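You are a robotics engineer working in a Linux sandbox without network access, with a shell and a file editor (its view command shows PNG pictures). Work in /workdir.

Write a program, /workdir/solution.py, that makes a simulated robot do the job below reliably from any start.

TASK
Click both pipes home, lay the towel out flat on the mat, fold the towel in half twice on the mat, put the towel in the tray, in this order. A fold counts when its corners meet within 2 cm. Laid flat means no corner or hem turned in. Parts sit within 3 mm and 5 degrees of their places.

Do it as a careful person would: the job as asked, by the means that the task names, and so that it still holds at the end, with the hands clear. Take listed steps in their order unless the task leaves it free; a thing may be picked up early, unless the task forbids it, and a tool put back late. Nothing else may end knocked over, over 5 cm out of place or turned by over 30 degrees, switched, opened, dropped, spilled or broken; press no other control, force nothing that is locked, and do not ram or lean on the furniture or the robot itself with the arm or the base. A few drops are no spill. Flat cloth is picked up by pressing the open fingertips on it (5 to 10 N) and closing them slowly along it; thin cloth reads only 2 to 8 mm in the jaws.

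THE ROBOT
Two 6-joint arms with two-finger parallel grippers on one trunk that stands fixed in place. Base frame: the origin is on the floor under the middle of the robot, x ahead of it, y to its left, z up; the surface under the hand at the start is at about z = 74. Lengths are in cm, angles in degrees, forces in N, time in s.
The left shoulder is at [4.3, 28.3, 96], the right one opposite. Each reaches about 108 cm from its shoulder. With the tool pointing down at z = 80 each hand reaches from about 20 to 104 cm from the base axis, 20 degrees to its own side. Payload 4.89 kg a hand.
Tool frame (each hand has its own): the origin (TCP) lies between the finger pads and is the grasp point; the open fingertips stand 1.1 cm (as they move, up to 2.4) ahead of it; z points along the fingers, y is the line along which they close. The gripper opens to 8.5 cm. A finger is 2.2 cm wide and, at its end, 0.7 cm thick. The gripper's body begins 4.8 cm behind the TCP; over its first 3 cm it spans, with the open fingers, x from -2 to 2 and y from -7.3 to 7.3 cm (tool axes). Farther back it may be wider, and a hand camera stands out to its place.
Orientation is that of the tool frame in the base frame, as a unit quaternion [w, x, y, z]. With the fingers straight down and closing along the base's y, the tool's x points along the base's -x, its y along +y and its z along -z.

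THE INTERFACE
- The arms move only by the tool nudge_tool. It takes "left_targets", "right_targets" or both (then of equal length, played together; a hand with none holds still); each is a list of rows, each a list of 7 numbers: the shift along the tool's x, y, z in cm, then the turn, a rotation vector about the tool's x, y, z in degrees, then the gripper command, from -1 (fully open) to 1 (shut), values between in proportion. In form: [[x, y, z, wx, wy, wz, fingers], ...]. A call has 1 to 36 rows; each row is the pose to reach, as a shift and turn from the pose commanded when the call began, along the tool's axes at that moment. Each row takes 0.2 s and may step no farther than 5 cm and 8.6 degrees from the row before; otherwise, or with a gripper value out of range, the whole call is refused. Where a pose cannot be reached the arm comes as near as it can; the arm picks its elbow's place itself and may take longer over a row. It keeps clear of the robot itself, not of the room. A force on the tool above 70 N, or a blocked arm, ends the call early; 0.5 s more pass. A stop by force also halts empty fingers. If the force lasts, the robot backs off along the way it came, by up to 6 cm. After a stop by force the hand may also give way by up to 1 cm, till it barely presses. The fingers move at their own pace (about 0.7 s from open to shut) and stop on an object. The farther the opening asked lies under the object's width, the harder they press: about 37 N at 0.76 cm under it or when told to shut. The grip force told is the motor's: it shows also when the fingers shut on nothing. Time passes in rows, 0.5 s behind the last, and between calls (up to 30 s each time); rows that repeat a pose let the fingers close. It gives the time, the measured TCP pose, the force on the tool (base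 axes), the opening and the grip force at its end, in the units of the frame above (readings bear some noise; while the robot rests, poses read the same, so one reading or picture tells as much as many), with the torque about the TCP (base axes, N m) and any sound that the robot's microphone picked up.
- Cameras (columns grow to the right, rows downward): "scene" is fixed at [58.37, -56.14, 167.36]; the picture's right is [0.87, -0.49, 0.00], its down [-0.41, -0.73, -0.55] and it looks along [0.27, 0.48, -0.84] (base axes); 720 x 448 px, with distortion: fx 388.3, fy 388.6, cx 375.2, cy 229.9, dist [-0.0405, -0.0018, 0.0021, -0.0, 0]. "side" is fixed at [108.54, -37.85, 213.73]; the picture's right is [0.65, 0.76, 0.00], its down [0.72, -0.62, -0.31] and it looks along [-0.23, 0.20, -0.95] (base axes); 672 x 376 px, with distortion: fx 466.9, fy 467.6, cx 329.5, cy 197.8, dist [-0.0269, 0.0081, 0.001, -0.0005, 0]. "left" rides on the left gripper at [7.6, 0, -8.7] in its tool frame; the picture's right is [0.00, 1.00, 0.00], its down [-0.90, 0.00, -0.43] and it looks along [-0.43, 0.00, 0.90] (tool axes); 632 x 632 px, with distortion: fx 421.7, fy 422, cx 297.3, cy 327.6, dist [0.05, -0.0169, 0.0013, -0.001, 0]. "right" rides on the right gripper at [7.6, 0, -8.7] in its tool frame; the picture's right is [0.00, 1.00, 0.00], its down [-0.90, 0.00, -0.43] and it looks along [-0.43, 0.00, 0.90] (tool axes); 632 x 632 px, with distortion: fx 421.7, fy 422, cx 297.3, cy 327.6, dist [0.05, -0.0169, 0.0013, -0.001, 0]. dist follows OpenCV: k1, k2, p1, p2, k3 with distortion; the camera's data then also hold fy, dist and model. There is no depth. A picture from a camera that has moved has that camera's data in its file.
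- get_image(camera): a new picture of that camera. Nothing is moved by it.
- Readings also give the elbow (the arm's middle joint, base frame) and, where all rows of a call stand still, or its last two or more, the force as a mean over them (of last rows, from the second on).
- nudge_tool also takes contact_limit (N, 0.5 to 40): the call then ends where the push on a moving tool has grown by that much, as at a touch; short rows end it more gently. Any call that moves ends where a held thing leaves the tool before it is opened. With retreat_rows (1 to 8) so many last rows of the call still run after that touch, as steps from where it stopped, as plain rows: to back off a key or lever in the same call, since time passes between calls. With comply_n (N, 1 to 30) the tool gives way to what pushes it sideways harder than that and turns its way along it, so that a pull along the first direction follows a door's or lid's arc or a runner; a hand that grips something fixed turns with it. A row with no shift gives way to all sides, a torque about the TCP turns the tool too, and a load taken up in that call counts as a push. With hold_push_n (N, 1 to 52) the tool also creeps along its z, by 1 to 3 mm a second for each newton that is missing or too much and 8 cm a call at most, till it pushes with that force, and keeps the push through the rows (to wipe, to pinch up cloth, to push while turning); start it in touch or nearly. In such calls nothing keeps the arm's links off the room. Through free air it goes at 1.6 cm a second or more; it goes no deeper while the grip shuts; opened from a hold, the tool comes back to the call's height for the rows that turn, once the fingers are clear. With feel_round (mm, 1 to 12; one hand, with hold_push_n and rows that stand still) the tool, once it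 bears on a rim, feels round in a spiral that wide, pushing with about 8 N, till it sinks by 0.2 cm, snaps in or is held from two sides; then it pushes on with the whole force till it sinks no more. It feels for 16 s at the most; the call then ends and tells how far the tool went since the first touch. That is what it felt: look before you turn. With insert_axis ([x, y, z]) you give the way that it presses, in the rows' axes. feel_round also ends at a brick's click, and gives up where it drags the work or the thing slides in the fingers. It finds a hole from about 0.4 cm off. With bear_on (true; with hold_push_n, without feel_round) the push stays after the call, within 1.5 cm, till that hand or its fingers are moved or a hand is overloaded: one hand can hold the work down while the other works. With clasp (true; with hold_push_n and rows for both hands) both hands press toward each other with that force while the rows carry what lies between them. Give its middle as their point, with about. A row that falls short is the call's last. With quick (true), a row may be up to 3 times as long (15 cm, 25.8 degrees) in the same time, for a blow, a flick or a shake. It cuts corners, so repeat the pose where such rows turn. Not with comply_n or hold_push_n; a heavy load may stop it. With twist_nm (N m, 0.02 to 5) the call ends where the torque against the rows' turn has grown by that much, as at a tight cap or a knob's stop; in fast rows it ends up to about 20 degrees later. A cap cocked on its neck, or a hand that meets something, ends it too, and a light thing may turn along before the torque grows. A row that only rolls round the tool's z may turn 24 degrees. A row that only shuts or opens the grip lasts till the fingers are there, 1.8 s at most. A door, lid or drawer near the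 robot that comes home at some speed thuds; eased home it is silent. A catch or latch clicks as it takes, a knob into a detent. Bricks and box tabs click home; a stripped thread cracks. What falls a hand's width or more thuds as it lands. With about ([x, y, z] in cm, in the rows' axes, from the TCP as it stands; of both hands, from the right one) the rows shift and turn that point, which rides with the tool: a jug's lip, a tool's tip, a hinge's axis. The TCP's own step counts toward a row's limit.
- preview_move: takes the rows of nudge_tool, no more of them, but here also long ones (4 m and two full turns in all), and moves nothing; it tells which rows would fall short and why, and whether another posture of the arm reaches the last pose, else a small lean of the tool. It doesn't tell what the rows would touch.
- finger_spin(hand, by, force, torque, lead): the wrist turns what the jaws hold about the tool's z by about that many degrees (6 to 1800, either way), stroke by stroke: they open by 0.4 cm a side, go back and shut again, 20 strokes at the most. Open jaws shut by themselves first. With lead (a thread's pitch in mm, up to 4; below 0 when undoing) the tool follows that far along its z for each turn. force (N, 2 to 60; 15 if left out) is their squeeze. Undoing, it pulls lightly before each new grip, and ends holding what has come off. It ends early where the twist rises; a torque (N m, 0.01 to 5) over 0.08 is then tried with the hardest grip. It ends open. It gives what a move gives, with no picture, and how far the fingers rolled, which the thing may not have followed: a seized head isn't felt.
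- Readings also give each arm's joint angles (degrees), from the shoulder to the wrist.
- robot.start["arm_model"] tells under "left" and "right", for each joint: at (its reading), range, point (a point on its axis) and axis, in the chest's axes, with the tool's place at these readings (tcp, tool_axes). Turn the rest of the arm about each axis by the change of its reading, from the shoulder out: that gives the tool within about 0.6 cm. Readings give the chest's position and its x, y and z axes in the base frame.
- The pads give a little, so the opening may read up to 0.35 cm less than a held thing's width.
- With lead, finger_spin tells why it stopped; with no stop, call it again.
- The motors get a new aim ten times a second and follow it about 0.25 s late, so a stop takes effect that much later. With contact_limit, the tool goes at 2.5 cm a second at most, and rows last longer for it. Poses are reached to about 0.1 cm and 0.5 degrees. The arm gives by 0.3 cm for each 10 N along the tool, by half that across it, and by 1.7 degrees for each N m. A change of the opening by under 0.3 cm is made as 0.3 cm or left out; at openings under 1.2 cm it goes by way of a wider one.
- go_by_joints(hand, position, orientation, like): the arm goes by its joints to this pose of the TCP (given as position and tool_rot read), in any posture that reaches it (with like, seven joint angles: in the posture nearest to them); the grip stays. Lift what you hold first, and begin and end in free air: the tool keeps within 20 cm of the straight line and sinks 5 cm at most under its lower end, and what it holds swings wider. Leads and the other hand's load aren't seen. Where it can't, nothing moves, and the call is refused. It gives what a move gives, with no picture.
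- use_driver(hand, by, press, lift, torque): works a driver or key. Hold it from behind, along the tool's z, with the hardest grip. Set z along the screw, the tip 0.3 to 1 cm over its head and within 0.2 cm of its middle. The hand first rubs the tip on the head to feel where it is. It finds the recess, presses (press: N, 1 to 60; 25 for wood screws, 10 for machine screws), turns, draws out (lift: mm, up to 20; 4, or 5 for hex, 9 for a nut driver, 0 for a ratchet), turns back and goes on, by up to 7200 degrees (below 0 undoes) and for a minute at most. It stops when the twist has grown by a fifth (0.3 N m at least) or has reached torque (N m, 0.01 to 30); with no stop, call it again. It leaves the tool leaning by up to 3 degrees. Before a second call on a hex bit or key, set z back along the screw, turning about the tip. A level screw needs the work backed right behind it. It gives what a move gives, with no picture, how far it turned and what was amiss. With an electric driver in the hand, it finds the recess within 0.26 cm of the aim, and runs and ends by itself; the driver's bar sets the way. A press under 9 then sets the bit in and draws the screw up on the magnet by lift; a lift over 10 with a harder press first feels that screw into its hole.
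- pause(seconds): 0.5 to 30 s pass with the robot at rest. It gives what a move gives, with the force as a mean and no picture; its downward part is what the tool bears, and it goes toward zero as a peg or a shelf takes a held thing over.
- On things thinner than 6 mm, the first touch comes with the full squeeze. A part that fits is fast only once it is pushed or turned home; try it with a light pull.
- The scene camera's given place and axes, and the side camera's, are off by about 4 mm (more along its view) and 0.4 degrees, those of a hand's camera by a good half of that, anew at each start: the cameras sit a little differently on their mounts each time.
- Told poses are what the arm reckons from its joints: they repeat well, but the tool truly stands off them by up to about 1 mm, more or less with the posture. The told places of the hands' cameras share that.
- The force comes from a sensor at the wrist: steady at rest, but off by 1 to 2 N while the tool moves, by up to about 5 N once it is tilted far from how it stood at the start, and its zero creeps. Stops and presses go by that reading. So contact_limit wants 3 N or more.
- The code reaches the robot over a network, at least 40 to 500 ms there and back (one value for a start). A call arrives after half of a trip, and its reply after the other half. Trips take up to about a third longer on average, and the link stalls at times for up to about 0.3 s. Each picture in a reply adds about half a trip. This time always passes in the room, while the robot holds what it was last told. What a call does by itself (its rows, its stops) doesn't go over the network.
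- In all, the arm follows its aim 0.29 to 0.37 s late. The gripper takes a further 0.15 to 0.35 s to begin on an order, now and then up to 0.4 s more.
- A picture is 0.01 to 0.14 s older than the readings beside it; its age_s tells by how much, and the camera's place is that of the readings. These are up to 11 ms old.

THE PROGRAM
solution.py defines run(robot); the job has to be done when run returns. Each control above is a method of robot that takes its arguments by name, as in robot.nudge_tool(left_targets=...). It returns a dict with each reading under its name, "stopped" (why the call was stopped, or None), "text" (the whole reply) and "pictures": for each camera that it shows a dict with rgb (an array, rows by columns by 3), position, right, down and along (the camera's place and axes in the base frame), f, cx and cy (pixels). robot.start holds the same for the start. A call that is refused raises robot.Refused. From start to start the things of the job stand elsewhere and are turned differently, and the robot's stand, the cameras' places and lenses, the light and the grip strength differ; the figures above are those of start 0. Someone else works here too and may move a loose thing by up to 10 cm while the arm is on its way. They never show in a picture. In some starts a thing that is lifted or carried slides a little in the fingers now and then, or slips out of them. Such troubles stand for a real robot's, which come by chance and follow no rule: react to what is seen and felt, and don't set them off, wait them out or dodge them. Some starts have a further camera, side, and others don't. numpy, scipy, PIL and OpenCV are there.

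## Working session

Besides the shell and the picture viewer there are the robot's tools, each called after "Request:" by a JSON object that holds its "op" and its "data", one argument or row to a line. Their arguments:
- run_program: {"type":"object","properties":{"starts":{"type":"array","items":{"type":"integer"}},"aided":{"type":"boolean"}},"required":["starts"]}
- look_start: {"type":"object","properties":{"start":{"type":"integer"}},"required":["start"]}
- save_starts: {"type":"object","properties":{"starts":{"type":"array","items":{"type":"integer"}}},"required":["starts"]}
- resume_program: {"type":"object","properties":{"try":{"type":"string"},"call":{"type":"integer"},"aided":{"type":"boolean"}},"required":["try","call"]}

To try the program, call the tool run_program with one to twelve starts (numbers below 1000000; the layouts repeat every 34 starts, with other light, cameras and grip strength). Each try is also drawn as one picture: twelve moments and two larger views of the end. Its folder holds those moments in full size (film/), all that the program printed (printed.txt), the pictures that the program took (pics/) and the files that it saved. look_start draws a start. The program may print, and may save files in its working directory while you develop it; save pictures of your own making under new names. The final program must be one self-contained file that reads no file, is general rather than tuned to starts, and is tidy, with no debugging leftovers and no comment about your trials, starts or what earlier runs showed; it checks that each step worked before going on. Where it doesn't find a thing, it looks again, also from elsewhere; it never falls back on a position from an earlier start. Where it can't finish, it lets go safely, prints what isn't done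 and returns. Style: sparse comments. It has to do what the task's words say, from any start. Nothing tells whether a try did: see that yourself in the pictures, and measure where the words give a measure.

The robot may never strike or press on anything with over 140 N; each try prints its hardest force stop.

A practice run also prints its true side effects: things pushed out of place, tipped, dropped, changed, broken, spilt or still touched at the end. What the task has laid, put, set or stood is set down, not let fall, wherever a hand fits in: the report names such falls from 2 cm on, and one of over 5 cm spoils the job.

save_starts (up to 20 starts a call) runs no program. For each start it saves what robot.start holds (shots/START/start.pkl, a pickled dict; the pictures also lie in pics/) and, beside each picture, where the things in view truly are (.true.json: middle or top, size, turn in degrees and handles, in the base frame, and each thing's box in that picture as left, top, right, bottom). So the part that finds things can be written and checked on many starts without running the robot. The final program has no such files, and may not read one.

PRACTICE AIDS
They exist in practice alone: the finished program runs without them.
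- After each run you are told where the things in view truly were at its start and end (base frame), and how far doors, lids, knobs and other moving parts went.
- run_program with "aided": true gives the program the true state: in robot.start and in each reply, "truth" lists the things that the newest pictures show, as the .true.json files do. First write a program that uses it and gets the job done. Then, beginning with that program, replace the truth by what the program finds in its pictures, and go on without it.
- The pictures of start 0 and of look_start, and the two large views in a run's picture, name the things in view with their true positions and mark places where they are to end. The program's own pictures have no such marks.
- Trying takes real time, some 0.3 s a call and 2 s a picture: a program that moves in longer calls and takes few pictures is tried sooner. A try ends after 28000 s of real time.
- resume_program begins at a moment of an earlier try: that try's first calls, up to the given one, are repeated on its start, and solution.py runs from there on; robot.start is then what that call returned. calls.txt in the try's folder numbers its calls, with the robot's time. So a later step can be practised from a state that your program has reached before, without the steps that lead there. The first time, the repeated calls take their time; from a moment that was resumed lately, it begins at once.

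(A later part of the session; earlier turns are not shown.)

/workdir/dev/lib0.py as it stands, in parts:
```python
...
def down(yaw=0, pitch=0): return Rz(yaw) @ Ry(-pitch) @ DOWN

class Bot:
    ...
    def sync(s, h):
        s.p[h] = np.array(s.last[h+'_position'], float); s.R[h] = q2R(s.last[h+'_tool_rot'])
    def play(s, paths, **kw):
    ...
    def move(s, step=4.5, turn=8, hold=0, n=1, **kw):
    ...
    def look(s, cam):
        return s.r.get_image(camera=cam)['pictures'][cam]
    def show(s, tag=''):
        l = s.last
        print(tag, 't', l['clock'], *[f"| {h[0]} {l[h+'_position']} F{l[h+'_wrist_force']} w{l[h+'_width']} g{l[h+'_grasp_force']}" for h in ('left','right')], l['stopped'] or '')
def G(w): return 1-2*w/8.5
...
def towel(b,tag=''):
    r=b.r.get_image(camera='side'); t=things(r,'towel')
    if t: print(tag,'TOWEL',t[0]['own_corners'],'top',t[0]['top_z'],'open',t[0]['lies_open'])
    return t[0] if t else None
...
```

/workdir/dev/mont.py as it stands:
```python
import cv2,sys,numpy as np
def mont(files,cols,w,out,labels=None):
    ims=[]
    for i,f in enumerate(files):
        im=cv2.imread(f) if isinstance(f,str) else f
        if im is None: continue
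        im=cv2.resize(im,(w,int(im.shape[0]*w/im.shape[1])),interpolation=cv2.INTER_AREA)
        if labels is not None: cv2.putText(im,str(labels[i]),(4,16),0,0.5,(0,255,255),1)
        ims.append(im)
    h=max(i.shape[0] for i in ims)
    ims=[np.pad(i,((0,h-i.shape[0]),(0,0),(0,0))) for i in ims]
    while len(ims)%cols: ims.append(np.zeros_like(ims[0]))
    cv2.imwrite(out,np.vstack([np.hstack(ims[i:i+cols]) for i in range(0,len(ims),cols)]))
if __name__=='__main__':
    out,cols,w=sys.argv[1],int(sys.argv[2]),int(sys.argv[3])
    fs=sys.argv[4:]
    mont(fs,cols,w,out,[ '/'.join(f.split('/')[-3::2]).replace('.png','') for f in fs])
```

View /workdir/dev/m.png

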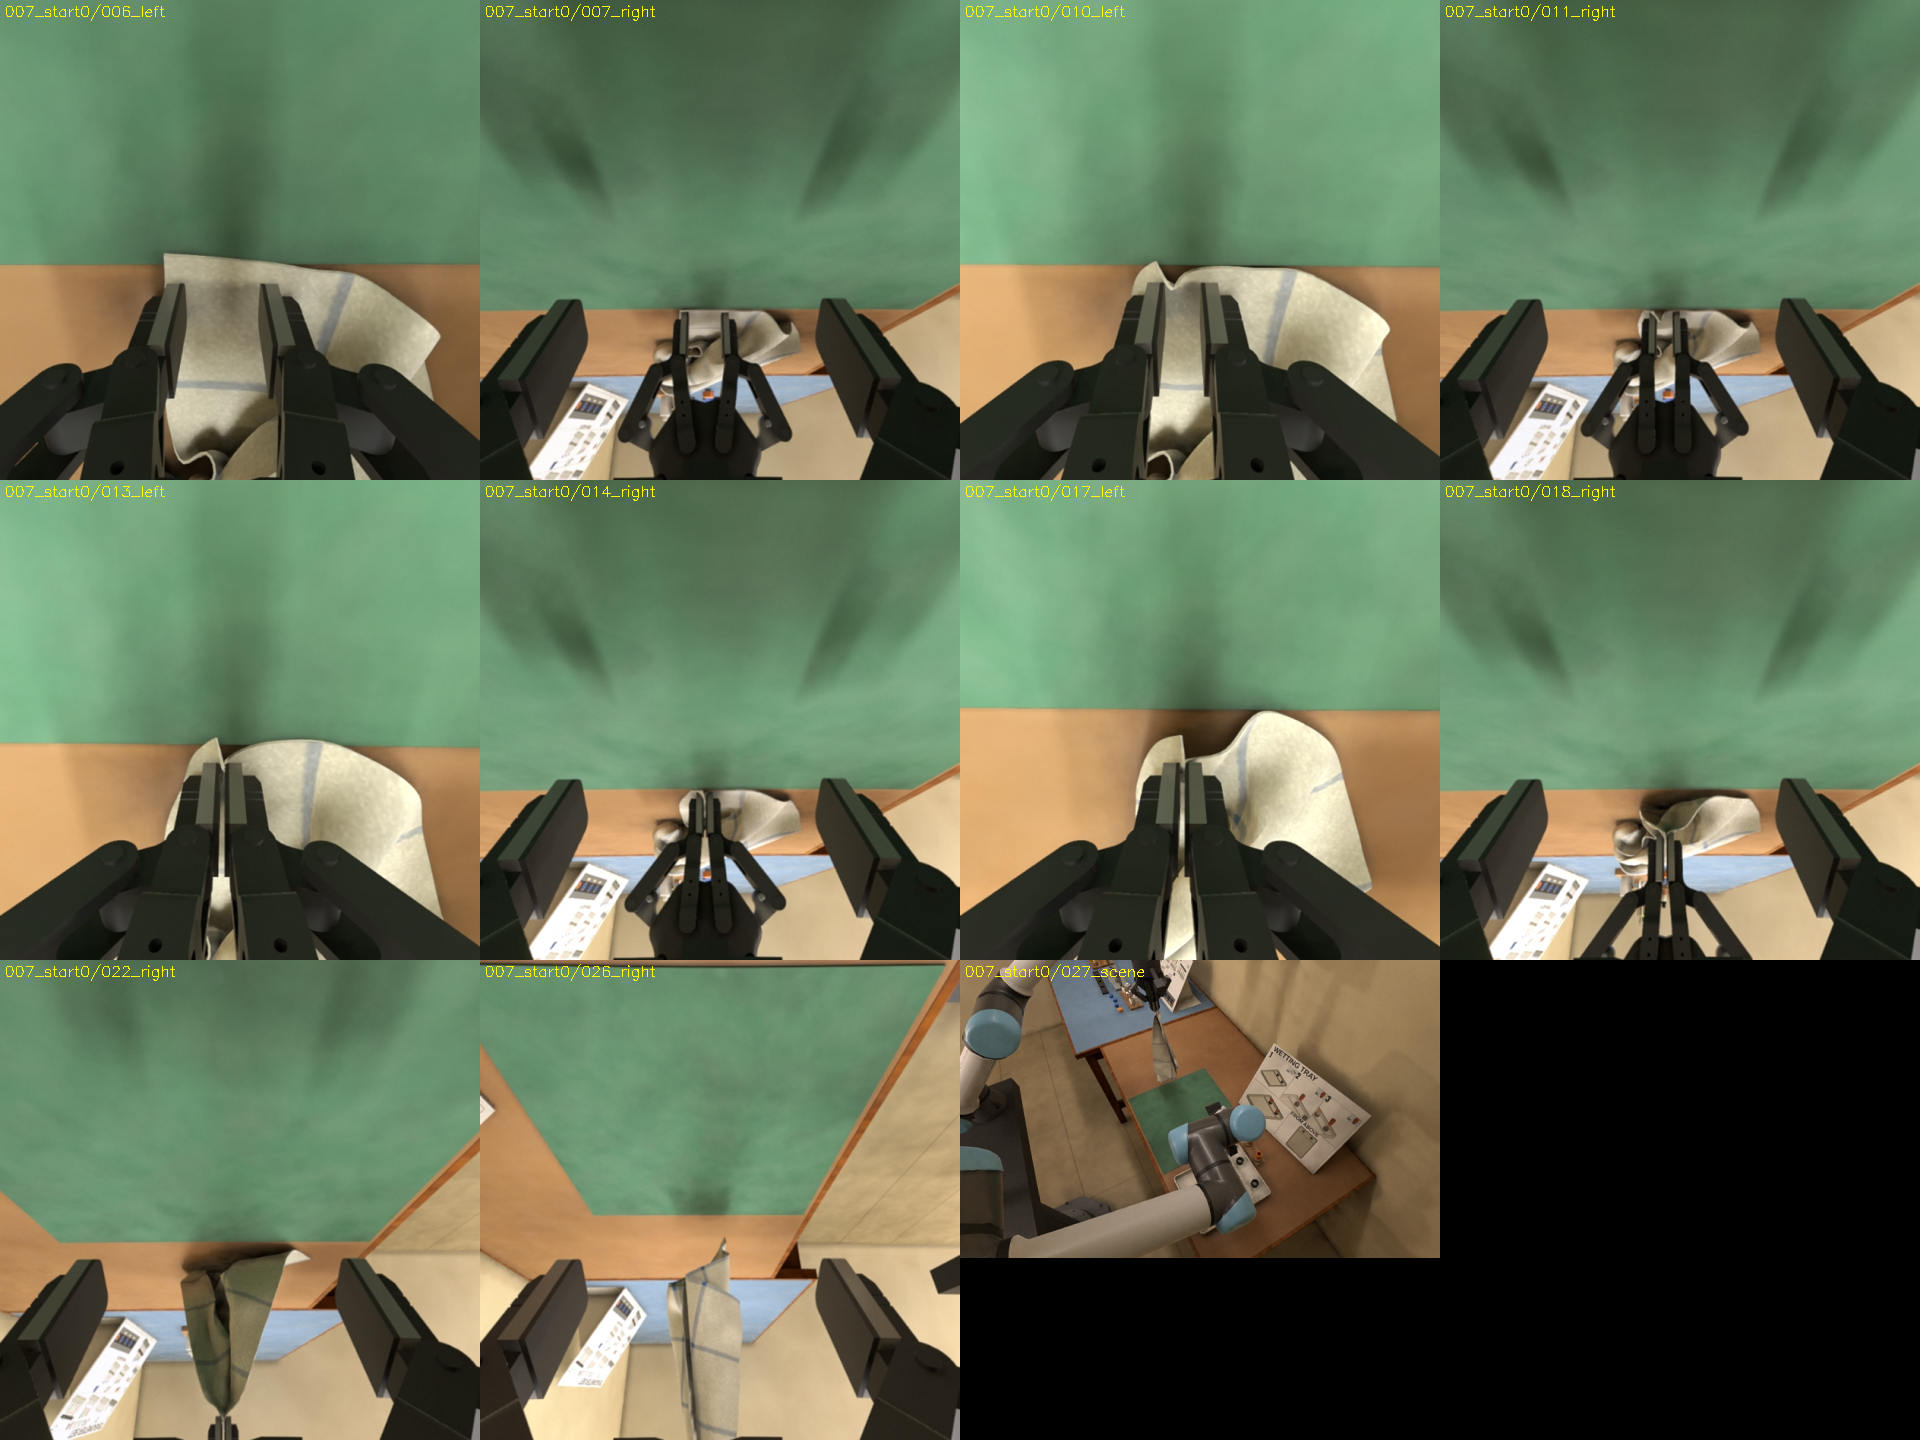

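```bash
cd /workdir; cat >> dev/lib0.py <<'E'
def row(b,h,p,R,g=0):
    return [float(x) for x in (*(b.R[h].T@(np.array(p)-b.p[h])), *Rot.from_matrix(b.R[h].T@R).as_rotvec(degrees=True), g)]
def prev(b,**k):
    return b.r.preview_move(**{h+'_targets':[row(b,h,*v)] for h,v in k.items()})
E
cat > dev/e5.py <<'E'
def run(robot):
    b = Bot(robot)
    def T(tag,**k):
        t=time.time(); r=prev(b,**k); print(tag,round(time.time()-t,1),r['text'].replace('\n',' // ')[:420])
    for d in (27,22,18,14):
        T(f'yaw0 d{d}',left=([78,d/2,78],down(0)),right=([78,-d/2,78],down(0)))
    for d in (27,22,18,14):
        T(f'yaw90 d{d}',left=([78,d/2,78],down(-90)),right=([78,-d/2,78],down(90)))
    for tilt in (10,20,30):
      for d in (14,11,8):
        T(f'yaw90 tilt{tilt} d{d}',left=([78,d/2,78],down(-90,tilt)),right=([78,-d/2,78],down(90,tilt)))
    for d in (27,22,18):
        T(f'xsep d{d}',left=([78+d/2,0,78],down(0)),right=([78-d/2,0,78],down(0)))
    for x in (95,100,105):
        T(f'far {x}',left=([x,14,78],down(0)),right=([x,-14,78],down(0)))
        T(f'farhigh {x}',left=([x,14,110],down(0)),right=([x,-14,110],down(0)))
E
cat dev/lib0.py dev/e5.py > solution.py
```

```text
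(no output)
```

Request:
{"op": "run_program", "data": {
  "starts": [0],
  "aided": true
}}

```text
start 0: the program ran to its end; ended at 2 s after 26 calls; force stops 0; side effects: none; picture: runs/008_start0/film.png
truly, at the start (base frame, cm): overflow pipe middle [94.2, -23.0, 76.6], turned 177.0 degrees; overflow pipe middle [93.8, -30.0, 76.6], turned 177.0 degrees; towel middle [77.6, 34.7, 75.7], its own corners [[74.4, 43.0, 74.1], [81.9, 38.4, 74.1], [79.9, 20.9, 74.5], [66.4, 36.3, 74.2]], 32% lying open; mat top [79.0, 1.7, 74.3], turned -90.0 degrees; wet tray top [73.1, -32.8, 74.4], turned -90.0 degrees; tray middle [76.0, -32.8, 75.4], turned -90.0 degrees; pipe holder middle [94.0, -26.5, 74.8], turned -93.0 degrees
truly, at the end (base frame, cm): overflow pipe middle [94.2, -23.0, 76.6], turned 177.0 degrees; overflow pipe middle [93.8, -30.0, 76.6], turned 177.0 degrees; towel middle [77.6, 34.7, 75.7], its own corners [[74.4, 43.0, 74.1], [81.9, 38.4, 74.1], [79.9, 20.9, 74.5], [66.4, 36.3, 74.2]], 32% lying open; mat top [79.0, 1.7, 74.3], turned -90.0 degrees; wet tray top [73.1, -32.8, 74.4], turned -90.0 degrees; tray middle [76.0, -32.8, 75.4], turned -90.0 degrees; pipe holder middle [94.0, -26.5, 74.8], turned -93.0 degrees
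sture reaches the last pose from here; it does with the tool turned by [0.0, -30.0, 0.0] degrees about the base axes)
xsep d18 0.3 right hand would fall short: row 1 (row 1: the arm would meet the other arm; short by 1.8 cm and 0.0 degrees; another posture of the arm reaches the last pose)
far 95 0.3 left hand would fall short: row 1 (row 1: joint 3 at its end (1 is at the shoulder); short by 1.0 cm and 0.0 degrees; no clear posture reaches the last pose from here; it does with the tool turned by [0.0, -30.0, 0.0] degrees about the base axes) // right hand would fall short: row 1 (row 1: joint 3 at its end (1 is at the shoulder); short by 1.0 cm and 0.0 degrees; no clear posture reaches the last pose from here; i
farhigh 95 0.3 left hand would fall short: row 1 (row 1: joint 3 at its end (1 is at the shoulder); short by 8.9 cm and 0.0 degrees; no clear posture reaches the last pose from here) // right hand would fall short: row 1 (row 1: joint 3 at its end (1 is at the shoulder); short by 9.2 cm and 0.0 degrees; no clear posture reaches the last pose from here)
far 100 0.3 left hand would fall short: row 1 (row 1: joint 3 at its end (1 is at the shoulder); short by 7.2 cm and 0.0 degrees; no clear posture reaches the last pose from here) // right hand would fall short: row 1 (row 1: joint 3 at its end (1 is at the shoulder); short by 6.8 cm and 0.0 degrees; no clear posture reaches the last pose from here)
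farhigh 100 0.3 left hand would fall short: row 1 (row 1: joint 3 at its end (1 is at the shoulder); short by 13.4 cm and 0.0 degrees; no clear posture reaches the last pose from here) // right hand would fall short: row 1 (row 1: joint 3 at its end (1 is at the shoulder); short by 13.7 cm and 0.0 degrees; no clear posture reaches the last pose from here)
far 105 0.4 left hand would fall short: row 1 (row 1: joint 3 at its end (1 is at the shoulder); short by 13.0 cm and 0.0 degrees; no clear posture reaches the last pose from here) // right hand would fall short: row 1 (row 1: joint 3 at its end (1 is at the shoulder); short by 12.2 cm and 0.0 degrees; no clear posture reaches the last pose from here)
farhigh 105 0.3 left hand would fall short: row 1 (row 1: joint 3 at its end (1 is at the shoulder); short by 17.9 cm and 0.0 degrees; no clear posture reaches the last pose from here) // right hand would fall short: row 1 (row 1: joint 3 at its end (1 is at the shoulder); short by 18.3 cm and 0.0 degrees; no clear posture reaches the last pose from here)
```

```bash
cd /workdir; cat runs/008_start0/printed.txt | head -c 9000; tail -3 runs/008_start0/calls.txt
```

```text
yaw0 d27 0.3 every row is in reach
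yaw0 d22 0.1 every row is in reach
yaw0 d18 0.2 every row is in reach
yaw0 d14 0.1 every row is in reach
yaw90 d27 0.1 every row is in reach
yaw90 d22 0.2 every row is in reach
yaw90 d18 0.2 every row is in reach
yaw90 d14 0.2 every row is in reach
yaw90 tilt10 d14 0.2 every row is in reach
yaw90 tilt10 d11 0.2 every row is in reach
yaw90 tilt10 d8 0.2 every row is in reach
yaw90 tilt20 d14 0.1 every row is in reach
yaw90 tilt20 d11 0.2 every row is in reach
yaw90 tilt20 d8 0.1 every row is in reach
yaw90 tilt30 d14 0.1 every row is in reach
yaw90 tilt30 d11 0.2 every row is in reach
yaw90 tilt30 d8 0.2 every row is in reach
xsep d27 0.2 left hand would fall short: row 1 (row 1: joint 3 at its end (1 is at the shoulder); short by 3.6 cm and 0.0 degrees; no clear posture reaches the last pose from here; it does with the tool turned by [0.0, -30.0, 0.0] degrees about the base axes)
xsep d22 0.2 left hand would fall short: row 1 (row 1: joint 3 at its end (1 is at the shoulder); short by 0.6 cm and 0.0 degrees; no clear posture reaches the last pose from here; it does with the tool turned by [0.0, -30.0, 0.0] degrees about the base axes)
xsep d18 0.3 right hand would fall short: row 1 (row 1: the arm would meet the other arm; short by 1.8 cm and 0.0 degrees; another posture of the arm reaches the last pose)
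far 95 0.3 left hand would fall short: row 1 (row 1: joint 3 at its end (1 is at the shoulder); short by 1.0 cm and 0.0 degrees; no clear posture reaches the last pose from here; it does with the tool turned by [0.0, -30.0, 0.0] degrees about the base axes) // right hand would fall short: row 1 (row 1: joint 3 at its end (1 is at the shoulder); short by 1.0 cm and 0.0 degrees; no clear posture reaches the last pose from here; i
farhigh 95 0.3 left hand would fall short: row 1 (row 1: joint 3 at its end (1 is at the shoulder); short by 8.9 cm and 0.0 degrees; no clear posture reaches the last pose from here) // right hand would fall short: row 1 (row 1: joint 3 at its end (1 is at the shoulder); short by 9.2 cm and 0.0 degrees; no clear posture reaches the last pose from here)
far 100 0.3 left hand would fall short: row 1 (row 1: joint 3 at its end (1 is at the shoulder); short by 7.2 cm and 0.0 degrees; no clear posture reaches the last pose from here) // right hand would fall short: row 1 (row 1: joint 3 at its end (1 is at the shoulder); short by 6.8 cm and 0.0 degrees; no clear posture reaches the last pose from here)
farhigh 100 0.3 left hand would fall short: row 1 (row 1: joint 3 at its end (1 is at the shoulder); short by 13.4 cm and 0.0 degrees; no clear posture reaches the last pose from here) // right hand would fall short: row 1 (row 1: joint 3 at its end (1 is at the shoulder); short by 13.7 cm and 0.0 degrees; no clear posture reaches the last pose from here)
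far 105 0.4 left hand would fall short: row 1 (row 1: joint 3 at its end (1 is at the shoulder); short by 13.0 cm and 0.0 degrees; no clear posture reaches the last pose from here) // right hand would fall short: row 1 (row 1: joint 3 at its end (1 is at the shoulder); short by 12.2 cm and 0.0 degrees; no clear posture reaches the last pose from here)
farhigh 105 0.3 left hand would fall short: row 1 (row 1: joint 3 at its end (1 is at the shoulder); short by 17.9 cm and 0.0 degrees; no clear posture reaches the last pose from here) // right hand would fall short: row 1 (row 1: joint 3 at its end (1 is at the shoulder); short by 18.3 cm and 0.0 degrees; no clear posture reaches the last pose from here)
24 1.9 s preview_move
25 1.9 s preview_move
26 2.0 s preview_move
```

```bash
cd /workdir; cat >> dev/lib0.py <<'E'
def tipof(b,h): return b.p[h]+b.R[h][:,2]*2.4
def tcp(tip,R): return np.array(tip,float)-R[:,2]*2.4
def resync(b):
    for h in ('left','right'):
        if np.linalg.norm(np.array(b.last[h+'_position'])-b.p[h])>.2:
            print('  resync',h,np.round(np.array(b.last[h+'_position'])-b.p[h],2)); b.sync(h)
def tipath(b,way,step=3,turn=7,hold=0,**kw):
    """way: {hand:[(tip,R,g),...]}"""
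    paths={h:[] for h in way}; cur={h:(tipof(b,h),b.R[h],b.g[h]) for h in way}
    for i in range(len(next(iter(way.values())))):
        n=1; goal={}
        for h in way:
            w=list(way[h][i])+[None]*(3-len(way[h][i]))
            goal[h]=[cur[h][k] if w[k] is None else w[k] for k in range(3)]; goal[h][0]=np.array(goal[h][0],float)
            n=max(n,int(np.ceil(np.linalg.norm(goal[h][0]-cur[h][0])/step-1e-6)),int(np.ceil(np.degrees(Rot.from_matrix(cur[h][1].T@goal[h][1]).magnitude())/turn)))
        for h in way:
            (p,R,g),(p1,R1,g1)=cur[h],goal[h]; rv=Rot.from_matrix(R.T@R1).as_rotvec()
            for t in np.arange(1,n+1)/n:
                Rt=R@Rot.from_rotvec(rv*t).as_matrix(); paths[h].append((tcp(p+(p1-p)*t,Rt),Rt,g+(g1-g)*t))
        cur=goal
    for h in way: paths[h]+=[paths[h][-1]]*hold
    return b.play(paths,**kw)
def pinch2(b,h,xy,R,w=2.6,z=74.2,push=7,n=8,look=True,lift=3):
    tipath(b,{h:[([*xy,z+4],R,G(w))]},step=4.4,hold=1); resync(b)
    r=tipath(b,{h:[([*xy,z-1],)]},step=.5,contact_limit=4)
    ax=[float(v) for v in b.R[h].T@[0,0,-1.]]
    r=b.move(**{h:(None,)},n=3,hold_push_n=push,insert_axis=ax); b.show('press'); print(tipof(b,h))
    if look: b.look(h)
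    r=b.move(**{h:(None,None,1)},n=n,hold=2,hold_push_n=push,insert_axis=ax); b.show('closed')
    if lift:
        b.move(**{h:(b.p[h]+[0,0,lift],)},step=1,hold=1); b.show('lifted'); b.sync(h)
    if look: b.look(h)
E
cat > dev/e6.py <<'E'
def run(robot):
    b = Bot(robot)
    c=np.array([66.4,36.3]); u=np.array([.94,.35]); v=np.array([.35,-.94])
    tipath(b,{'left':[([68,36,88],down(-70))],'right':[([76,5,90],down(0,25))]},step=4.4)
    pinch2(b,'left',c+1.3*u+1.0*v,down(-70),w=2.6,lift=1.5)
    c=np.array([79.9,20.9]); u=np.array([0,1]); v=np.array([-1,.05])
    pinch2(b,'right',c+1.3*u+1.2*v,down(0,25),w=2.6,z=74.4)
    towel(b)
    t=time.time()
    tipath(b,{'left':[([68,34,90],),([70,26,108],down(-80)),([66,14.7,108],down(-90))],'right':[([76,14,90],down(-20,20)),([74,2,108],down(-60,10)),([66,-11.3,108],down(-90))]},hold=3);b.show();resync(b);print(time.time()-t)
    towel(b); b.look('scene'); b.look('right'); b.look('left')
    tipath(b,{'left':[([52,15.2,106],),([52,15.2,98],),([91,15.2,77],),([92,15.2,75],)],'right':[([52,-11.8,106],),([52,-11.8,98],),([91,-11.8,77],),([92,-11.8,75],)]},step=2.5,hold=2);b.show();resync(b);print(time.time()-t)
    towel(b); b.look('scene'); b.look('right'); b.look('left')
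    b.move(left=(None,None,G(4)),right=(None,None,G(4)),n=3,hold=3)
    towel(b); b.look('right'); b.look('left')
    tipath(b,{'left':[([93,16,82],),([78,2,110],down(0,-20),-1)],'right':[([93,-13,82],),([70,-35,100],down(0),-1)]},step=4,hold=2);b.show();resync(b);print(time.time()-t)
    towel(b); b.look('left')
E
cat dev/lib0.py dev/e6.py > solution.py
```

```text
(no output)
```

Request:
{"op": "run_program", "data": {
  "starts": [0],
  "aided": true
}}

```text
start 0: the program ran to its end; ended at 44 s after 33 calls; force stops 0; side effects: none; picture: runs/009_start0/film.png
truly, at the start (base frame, cm): overflow pipe middle [94.2, -23.0, 76.6], turned 177.0 degrees; overflow pipe middle [93.8, -30.0, 76.6], turned 177.0 degrees; towel middle [77.6, 34.7, 75.7], its own corners [[74.4, 43.0, 74.1], [81.9, 38.4, 74.1], [79.9, 20.9, 74.5], [66.4, 36.3, 74.2]], 32% lying open; mat top [79.0, 1.7, 74.3], turned -90.0 degrees; wet tray top [73.1, -32.8, 74.4], turned -90.0 degrees; tray middle [76.0, -32.8, 75.4], turned -90.0 degrees; pipe holder middle [94.0, -26.5, 74.8], turned -93.0 degrees
truly, at the end (base frame, cm): overflow pipe middle [94.2, -23.0, 76.6], turned 177.0 degrees; overflow pipe middle [93.8, -30.0, 76.6], turned 177.0 degrees; towel middle [80.3, 4.0, 74.4], its own corners [[67.6, 20.7, 74.4], [64.4, -8.1, 74.4], [92.9, -12.5, 74.4], [94.8, 15.2, 75.4]], 97% lying open; mat top [79.0, 1.7, 74.3], turned -90.0 degrees; wet tray top [73.1, -32.8, 74.4], turned -90.0 degrees; pipe holder middle [94.0, -26.5, 74.8], turned -93.0 degrees; tray middle [76.0, -32.8, 75.4], turned -90.0 degrees; leaflet middle [114.5, -23.3, 87.3], turned -81.0 degrees
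STOPPED stopped in row 10 (left hand): the force on the tool changed by as much as was asked; the commanded pose now lies on the row's line, as far along as the tool got
press t 8.8 | l [68.04, 35.81, 76.51] F[-0.5, 0.7, 6.1] w2.64 g0.5 | r [74.96, 5.02, 92.19] F[0.7, -0.5, -0.4] w8.52 g0.1 
[68.05454765 35.80568799 74.11004796]
closed t 12.1 | l [68.02, 35.81, 76.56] F[0.4, -1.0, 6.4] w0.19 g27.5 | r [74.96, 5.02, 92.19] F[0.8, -0.6, -0.5] w8.52 g0.1 
lifted t 13.5 | l [67.93, 35.86, 77.72] F[-0.5, 0.0, -0.5] w0.19 g27.7 | r [74.97, 5.03, 92.18] F[0.6, -0.4, -0.5] w8.52 g0.1 
STOPPED stopped in row 10 (right hand): the force on the tool changed by as much as was asked; the commanded pose now lies on the row's line, as far along as the tool got
press t 19.7 | l [67.92, 35.79, 77.76] F[-0.1, 0.0, -0.4] w0.19 g27.7 | r [77.65, 22.29, 76.93] F[0.1, -1.2, 7.9] w2.69 g1.0 
[78.67962365 22.27852969 74.7621108 ]
closed t 23.6 | l [67.92, 35.79, 77.76] F[-0.1, -0.1, -0.5] w0.19 g27.6 | r [77.71, 22.32, 76.97] F[0.3, -1.5, 6.7] w0.17 g36.4 
lifted t 25.1 | l [67.94, 35.8, 77.74] F[-0.1, 0.1, -0.1] w0.19 g27.8 | r [77.69, 22.28, 79.57] F[0.9, -0.5, -0.6] w0.17 g37.2 
 TOWEL [[74.4, 43.0, 74.2], [81.9, 38.4, 74.1], [79.6, 22.1, 76.4], [67.5, 36.7, 75.2]] top 79.8 open 0.32
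 t 30.8 | l [65.97, 14.62, 110.44] F[-0.1, -0.8, -0.4] w0.19 g27.6 | r [65.84, -11.13, 110.44] F[0.2, 0.8, -0.4] w0.17 g36.5 
  resync right [-0.16  0.17  0.04]
20.654396533966064
 TOWEL [[65.9, 19.3, 81.8], [67.1, -8.0, 80.0], [65.4, -11.9, 107.1], [65.9, 15.6, 107.9]] top 109.2 open 0.09
 t 38.3 | l [92.0, 15.02, 77.57] F[-0.4, -3.8, 1.3] w0.19 g26.5 | r [91.93, -11.76, 77.38] F[0.5, 2.6, 0.4] w0.17 g36.6 
  resync left [ 0.   -0.18  0.17]
48.95665764808655
 TOWEL [[67.7, 20.8, 74.4], [64.2, -8.1, 74.4], [91.6, -12.6, 74.4], [91.9, 15.9, 75.1]] top 76.5 open 0.89
 TOWEL [[67.6, 20.7, 74.4], [64.4, -8.1, 74.4], [90.7, -12.6, 74.4], [92.8, 15.3, 76.3]] top 76.4 open 0.94
 t 44.1 | l [89.79, 13.02, 90.16] F[0.6, -0.2, -0.5] w5.33 g0.2 | r [86.47, -19.38, 89.55] F[0.7, 0.2, -0.3] w5.28 g0.0 
  resync left [ 10.97  11.02 -22.1 ]
  resync right [ 16.47  15.62 -12.85]
65.87960076332092
 TOWEL [[67.6, 20.7, 74.4], [64.4, -8.1, 74.4], [92.9, -12.5, 74.4], [94.8, 15.2, 75.4]] top 75.5 open 0.97
```

```bash
cd /workdir; tail -4 runs/009_start0/calls.txt; python3 dev/mont.py dev/m.png 4 480 $(ls runs/009_start0/pics/*.png | grep -v side| sed -n 4,20p)
```

```text
30 41.9 s get_image
31 44.1 s nudge_tool
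32 44.2 s get_image
33 44.3 s get_image
```

View /workdir/dev/m.png

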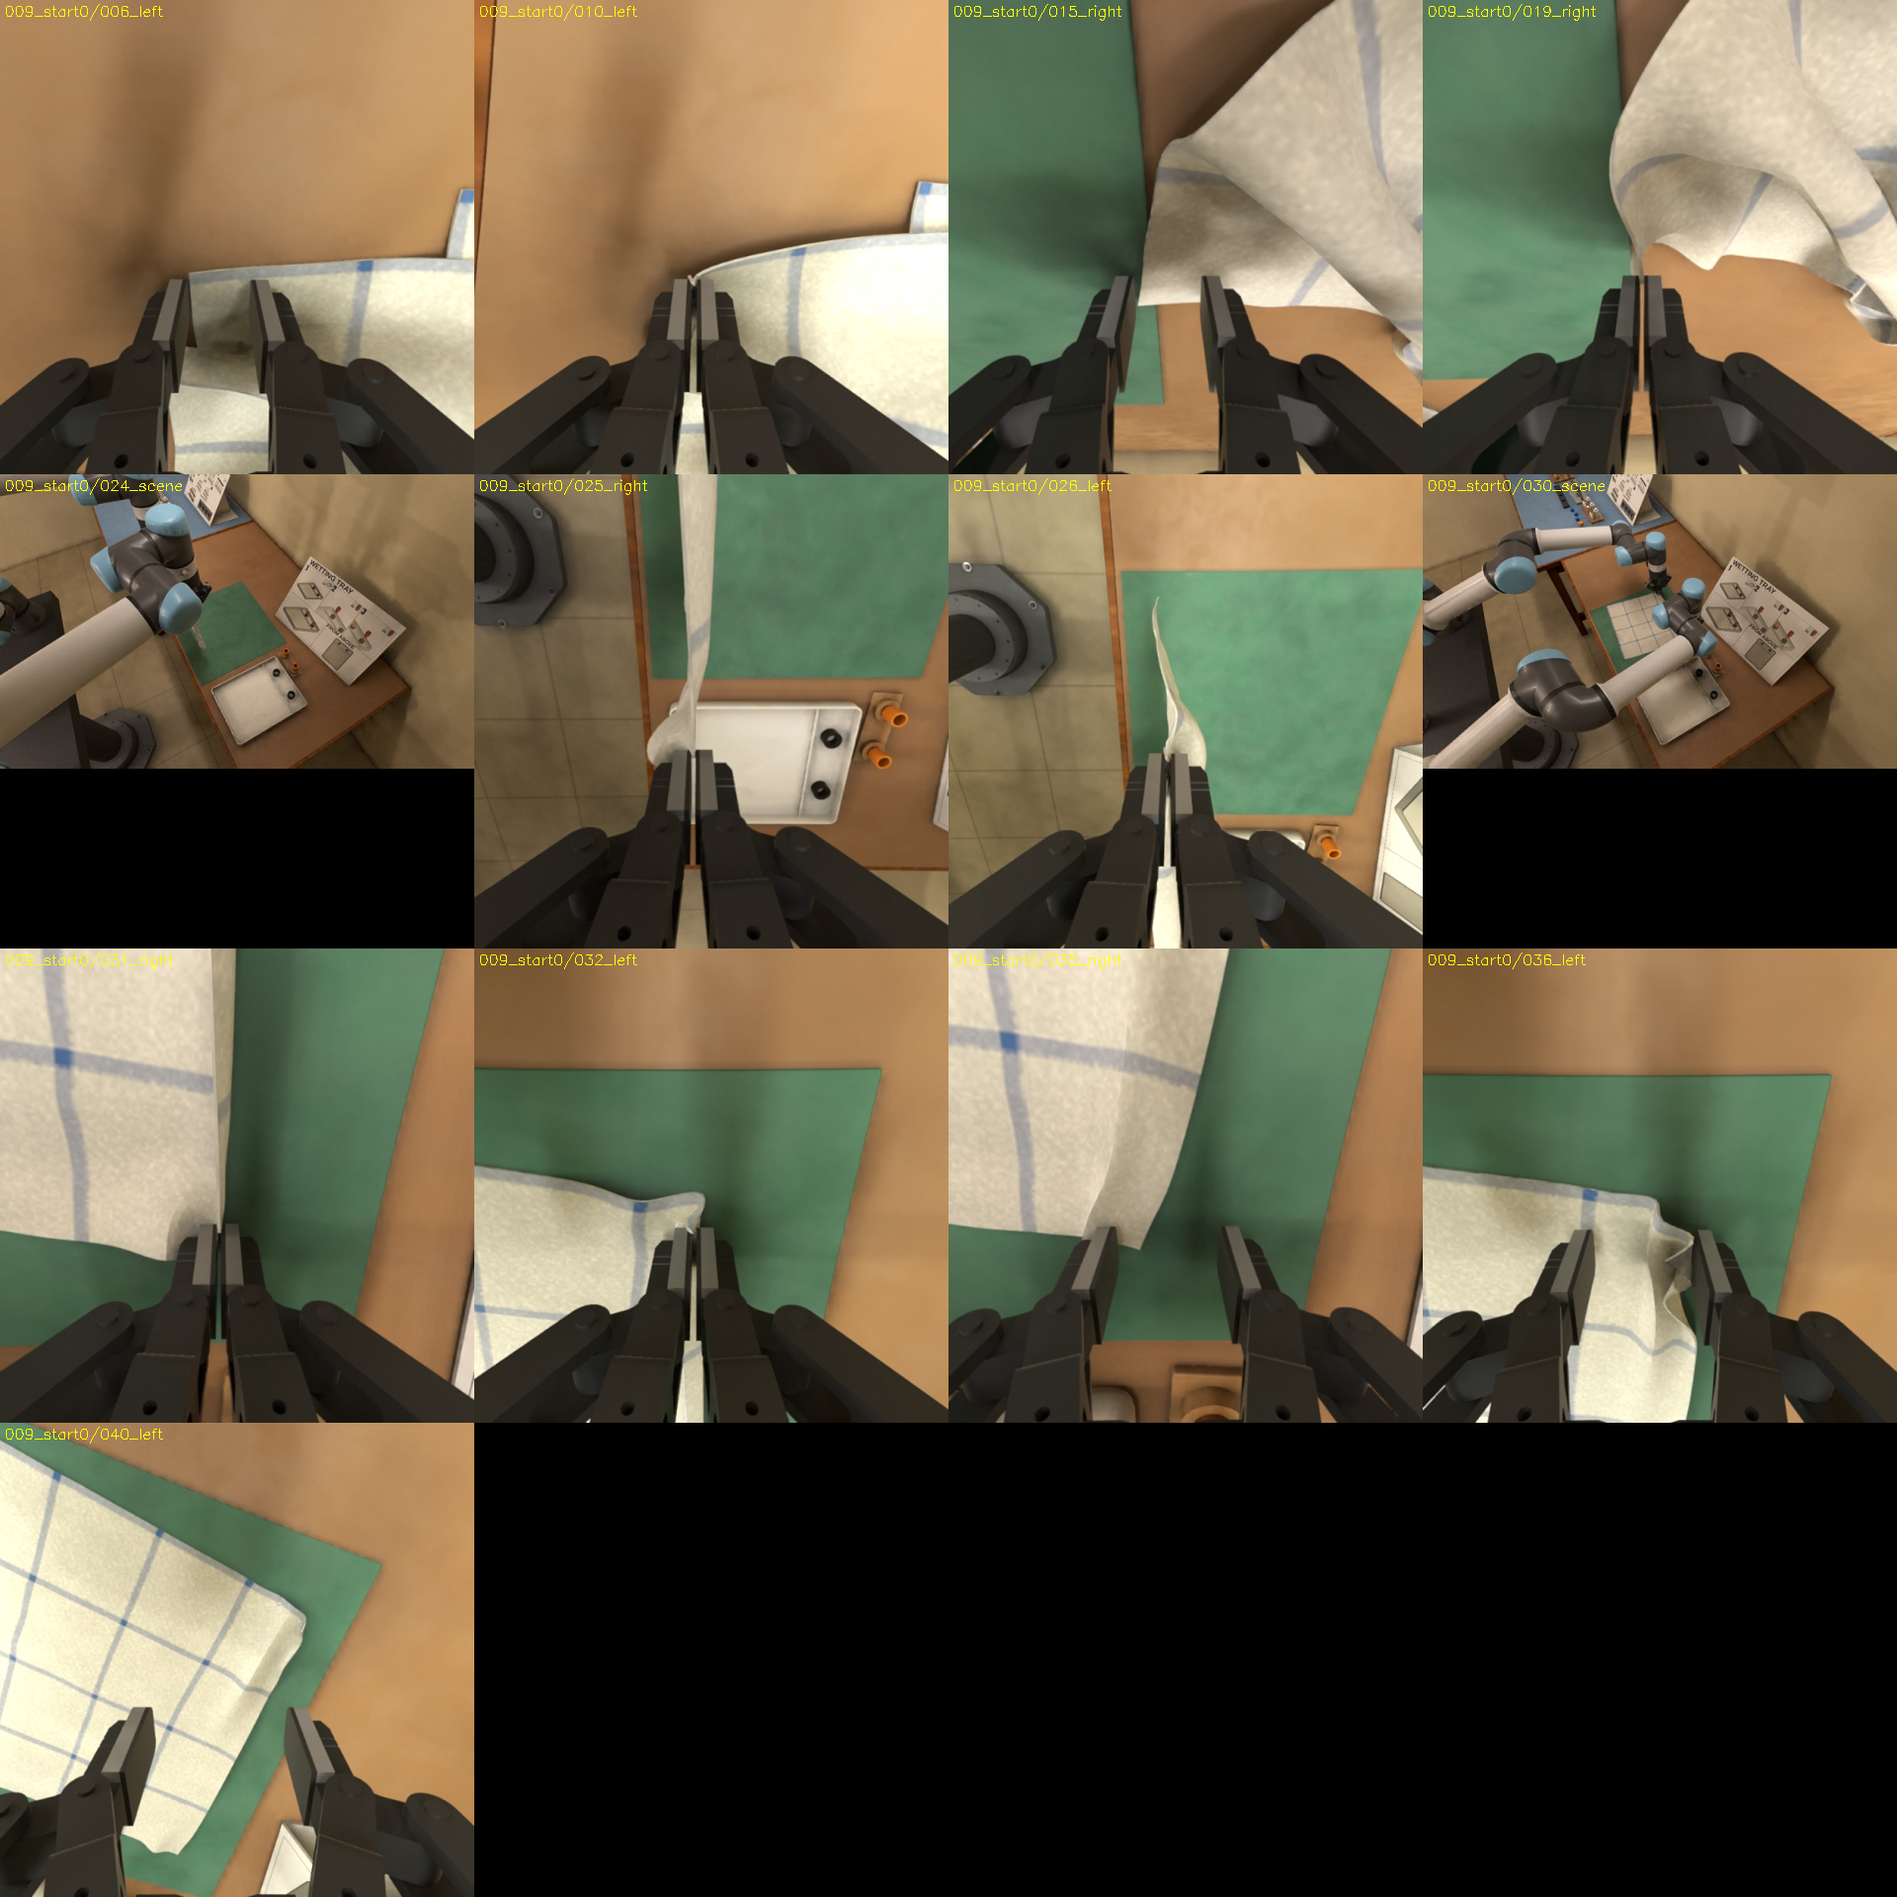

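```bash
cd /workdir; python3 - <<'E'
import cv2,numpy as np
P='runs/009_start0/pics/'
def c(n,x,y,s=200): return cv2.resize(cv2.imread(P+n+'.png')[y:y+s,x:x+s],(600,600),interpolation=cv2.INTER_CUBIC)
cv2.imwrite('dev/m.png',np.vstack([np.hstack([c('010_left',200,300),c('026_left',200,240),c('032_left',200,270)]),np.hstack([c('036_left',230,310),c('040_left',260,200),c('040_left',130,420)])]))
E
```

```text
(no output)
```

View /workdir/dev/m.png

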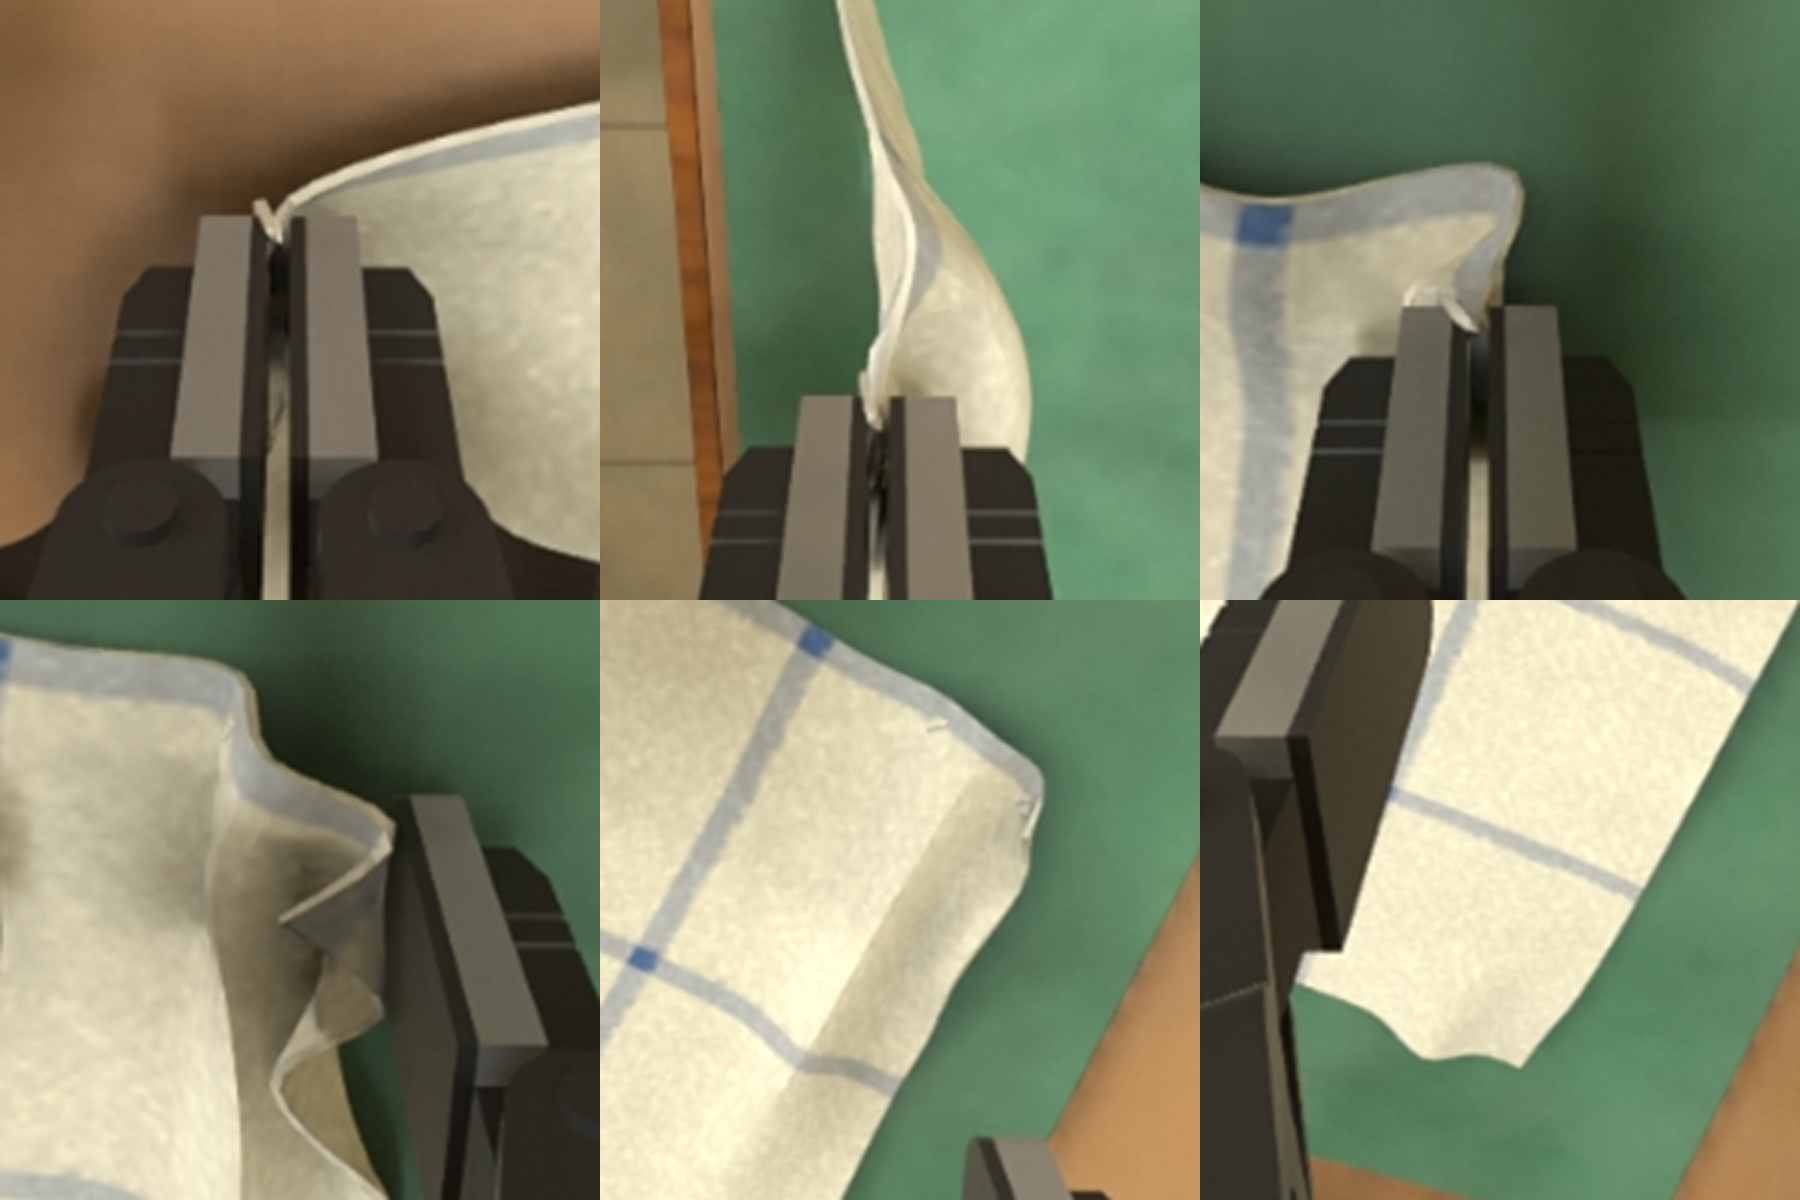

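```bash
cd /workdir; sed -n 14,24p runs/009_start0/calls.txt; cat >> dev/lib0.py <<'E'
def survey(b,h='left',at=(76,2),z=112):
    o='right' if h=='left' else 'left'
    tipath(b,{h:[([at[0]+9,at[1],z-10],down(0,-8),-1)],o:[([66,-36 if o=='right' else 38,98],down(0),-1)]},step=4.4,hold=1); resync(b)
    towel(b); return b.look(h)
E
cat > dev/e7.py <<'E'
def run(robot):
    b = Bot(robot); b.g={'left':1,'right':1}
    b.R={'left':down(-90),'right':down(-90)}
    L,Rr=14.9,-11.5
    def both(x,z,g=None,dy=0): return ([x,L+dy,z],None,g),([x,Rr-dy,z],None,g)
    def go(ws,**k):
        r=tipath(b,{'left':[w[0] for w in ws],'right':[w[1] for w in ws]},**k); b.show(); return r
    go([both(54,106),both(54,101)],hold=4); towel(b)
    go([both(80,84),both(88,76.5),both(90,75.5)],step=2.5,hold=1); towel(b); b.look('left'); b.look('right')
    go([both(91.2,75.5,G(2)),both(95,75.3)],step=.6); towel(b); b.look('left'); b.look('right')
    go([both(93,82)]); resync(b)
    survey(b)
E
cat dev/lib0.py dev/e7.py > solution.py
```

```text
14 25.1 s nudge_tool
15 25.2 s get_image
16 25.4 s get_image
17 30.8 s nudge_tool
18 30.9 s get_image
19 31.0 s get_image
20 31.1 s get_image
21 31.2 s get_image
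22 38.3 s nudge_tool
23 38.4 s get_image
24 38.5 s get_image
```

Request:
{"op": "resume_program", "data": {
  "try": "009_start0",
  "call": 17,
  "aided": true
}}

```text
start 0: the program ran to its end; ended at 46 s after 14 calls; force stops 0; side effects: none; picture: runs/010_start0/film.png
truly, at the start (base frame, cm): overflow pipe middle [94.2, -23.0, 76.6], turned 177.0 degrees; overflow pipe middle [93.8, -30.0, 76.6], turned 177.0 degrees; towel middle [77.6, 34.7, 75.7], its own corners [[74.4, 43.0, 74.1], [81.9, 38.4, 74.1], [79.9, 20.9, 74.5], [66.4, 36.3, 74.2]], 32% lying open; mat top [79.0, 1.7, 74.3], turned -90.0 degrees; wet tray top [73.1, -32.8, 74.4], turned -90.0 degrees; tray middle [76.0, -32.8, 75.4], turned -90.0 degrees; pipe holder middle [94.0, -26.5, 74.8], turned -93.0 degrees
truly, at the end (base frame, cm): overflow pipe middle [94.2, -23.0, 76.6], turned 177.0 degrees; overflow pipe middle [93.8, -30.0, 76.6], turned 177.0 degrees; towel middle [81.2, 5.5, 74.4], its own corners [[71.3, 24.2, 74.1], [63.8, -4.0, 74.4], [91.5, -12.7, 74.4], [91.5, 11.7, 75.3]], 96% lying open; mat top [79.0, 1.7, 74.3], turned -90.0 degrees; wet tray top [73.1, -32.8, 74.4], turned -90.0 degrees; tray middle [76.0, -32.8, 75.4], turned -90.0 degrees; pipe holder middle [94.0, -26.5, 74.8], turned -93.0 degrees; leaflet middle [114.5, -23.3, 87.3], turned -81.0 degrees
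 t 33.8 | l [53.96, 14.81, 103.36] F[0.0, -5.3, -0.9] w0.19 g28.0 | r [53.98, -11.49, 103.37] F[0.5, 3.9, 0.7] w0.17 g36.5 
 TOWEL [[53.6, 19.2, 74.7], [55.3, -8.0, 73.0], [53.5, -12.2, 100.0], [53.9, 15.9, 100.8]] top 102.0 open 0.09
 t 38.7 | l [89.94, 14.75, 77.96] F[-0.8, -4.1, 0.5] w0.19 g27.3 | r [90.06, -11.55, 77.96] F[0.2, 3.5, 0.4] w0.17 g37.2 
 TOWEL [[67.3, 21.9, 74.4], [62.8, -6.7, 74.4], [89.6, -12.3, 74.8], [89.9, 15.7, 75.4]] top 76.8 open 0.89
 t 41.5 | l [93.88, 14.96, 77.77] F[-0.1, -0.3, -0.1] w1.99 g0.2 | r [93.46, -11.73, 77.82] F[0.3, -0.3, 0.3] w1.97 g0.1 
 TOWEL [[71.3, 24.2, 74.1], [63.8, -4.0, 74.4], [91.7, -12.5, 74.8], [92.7, 15.7, 75.1]] top 76.8 open 0.9
 t 43.2 | l [91.89, 14.9, 84.38] F[-0.9, -0.7, -0.8] w1.99 g0.1 | r [91.46, -11.74, 84.46] F[0.4, -0.1, 0.2] w1.97 g0.1 
  resync left [-1.11  0.   -0.02]
  resync right [-1.54 -0.24  0.06]
  resync left [  4.46   8.86 -13.73]
  resync right [15.59 14.94 -9.78]
 TOWEL [[71.3, 24.2, 74.1], [63.8, -4.0, 74.4], [91.5, -12.7, 74.4], [91.5, 11.7, 75.3]] top 76.4 open 0.96
```

```bash
cd /workdir; python3 dev/mont.py dev/m.png 3 600 $(ls runs/010_start0/pics/*.png | grep -v side| tail -5)
```

```text
(no output)
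```

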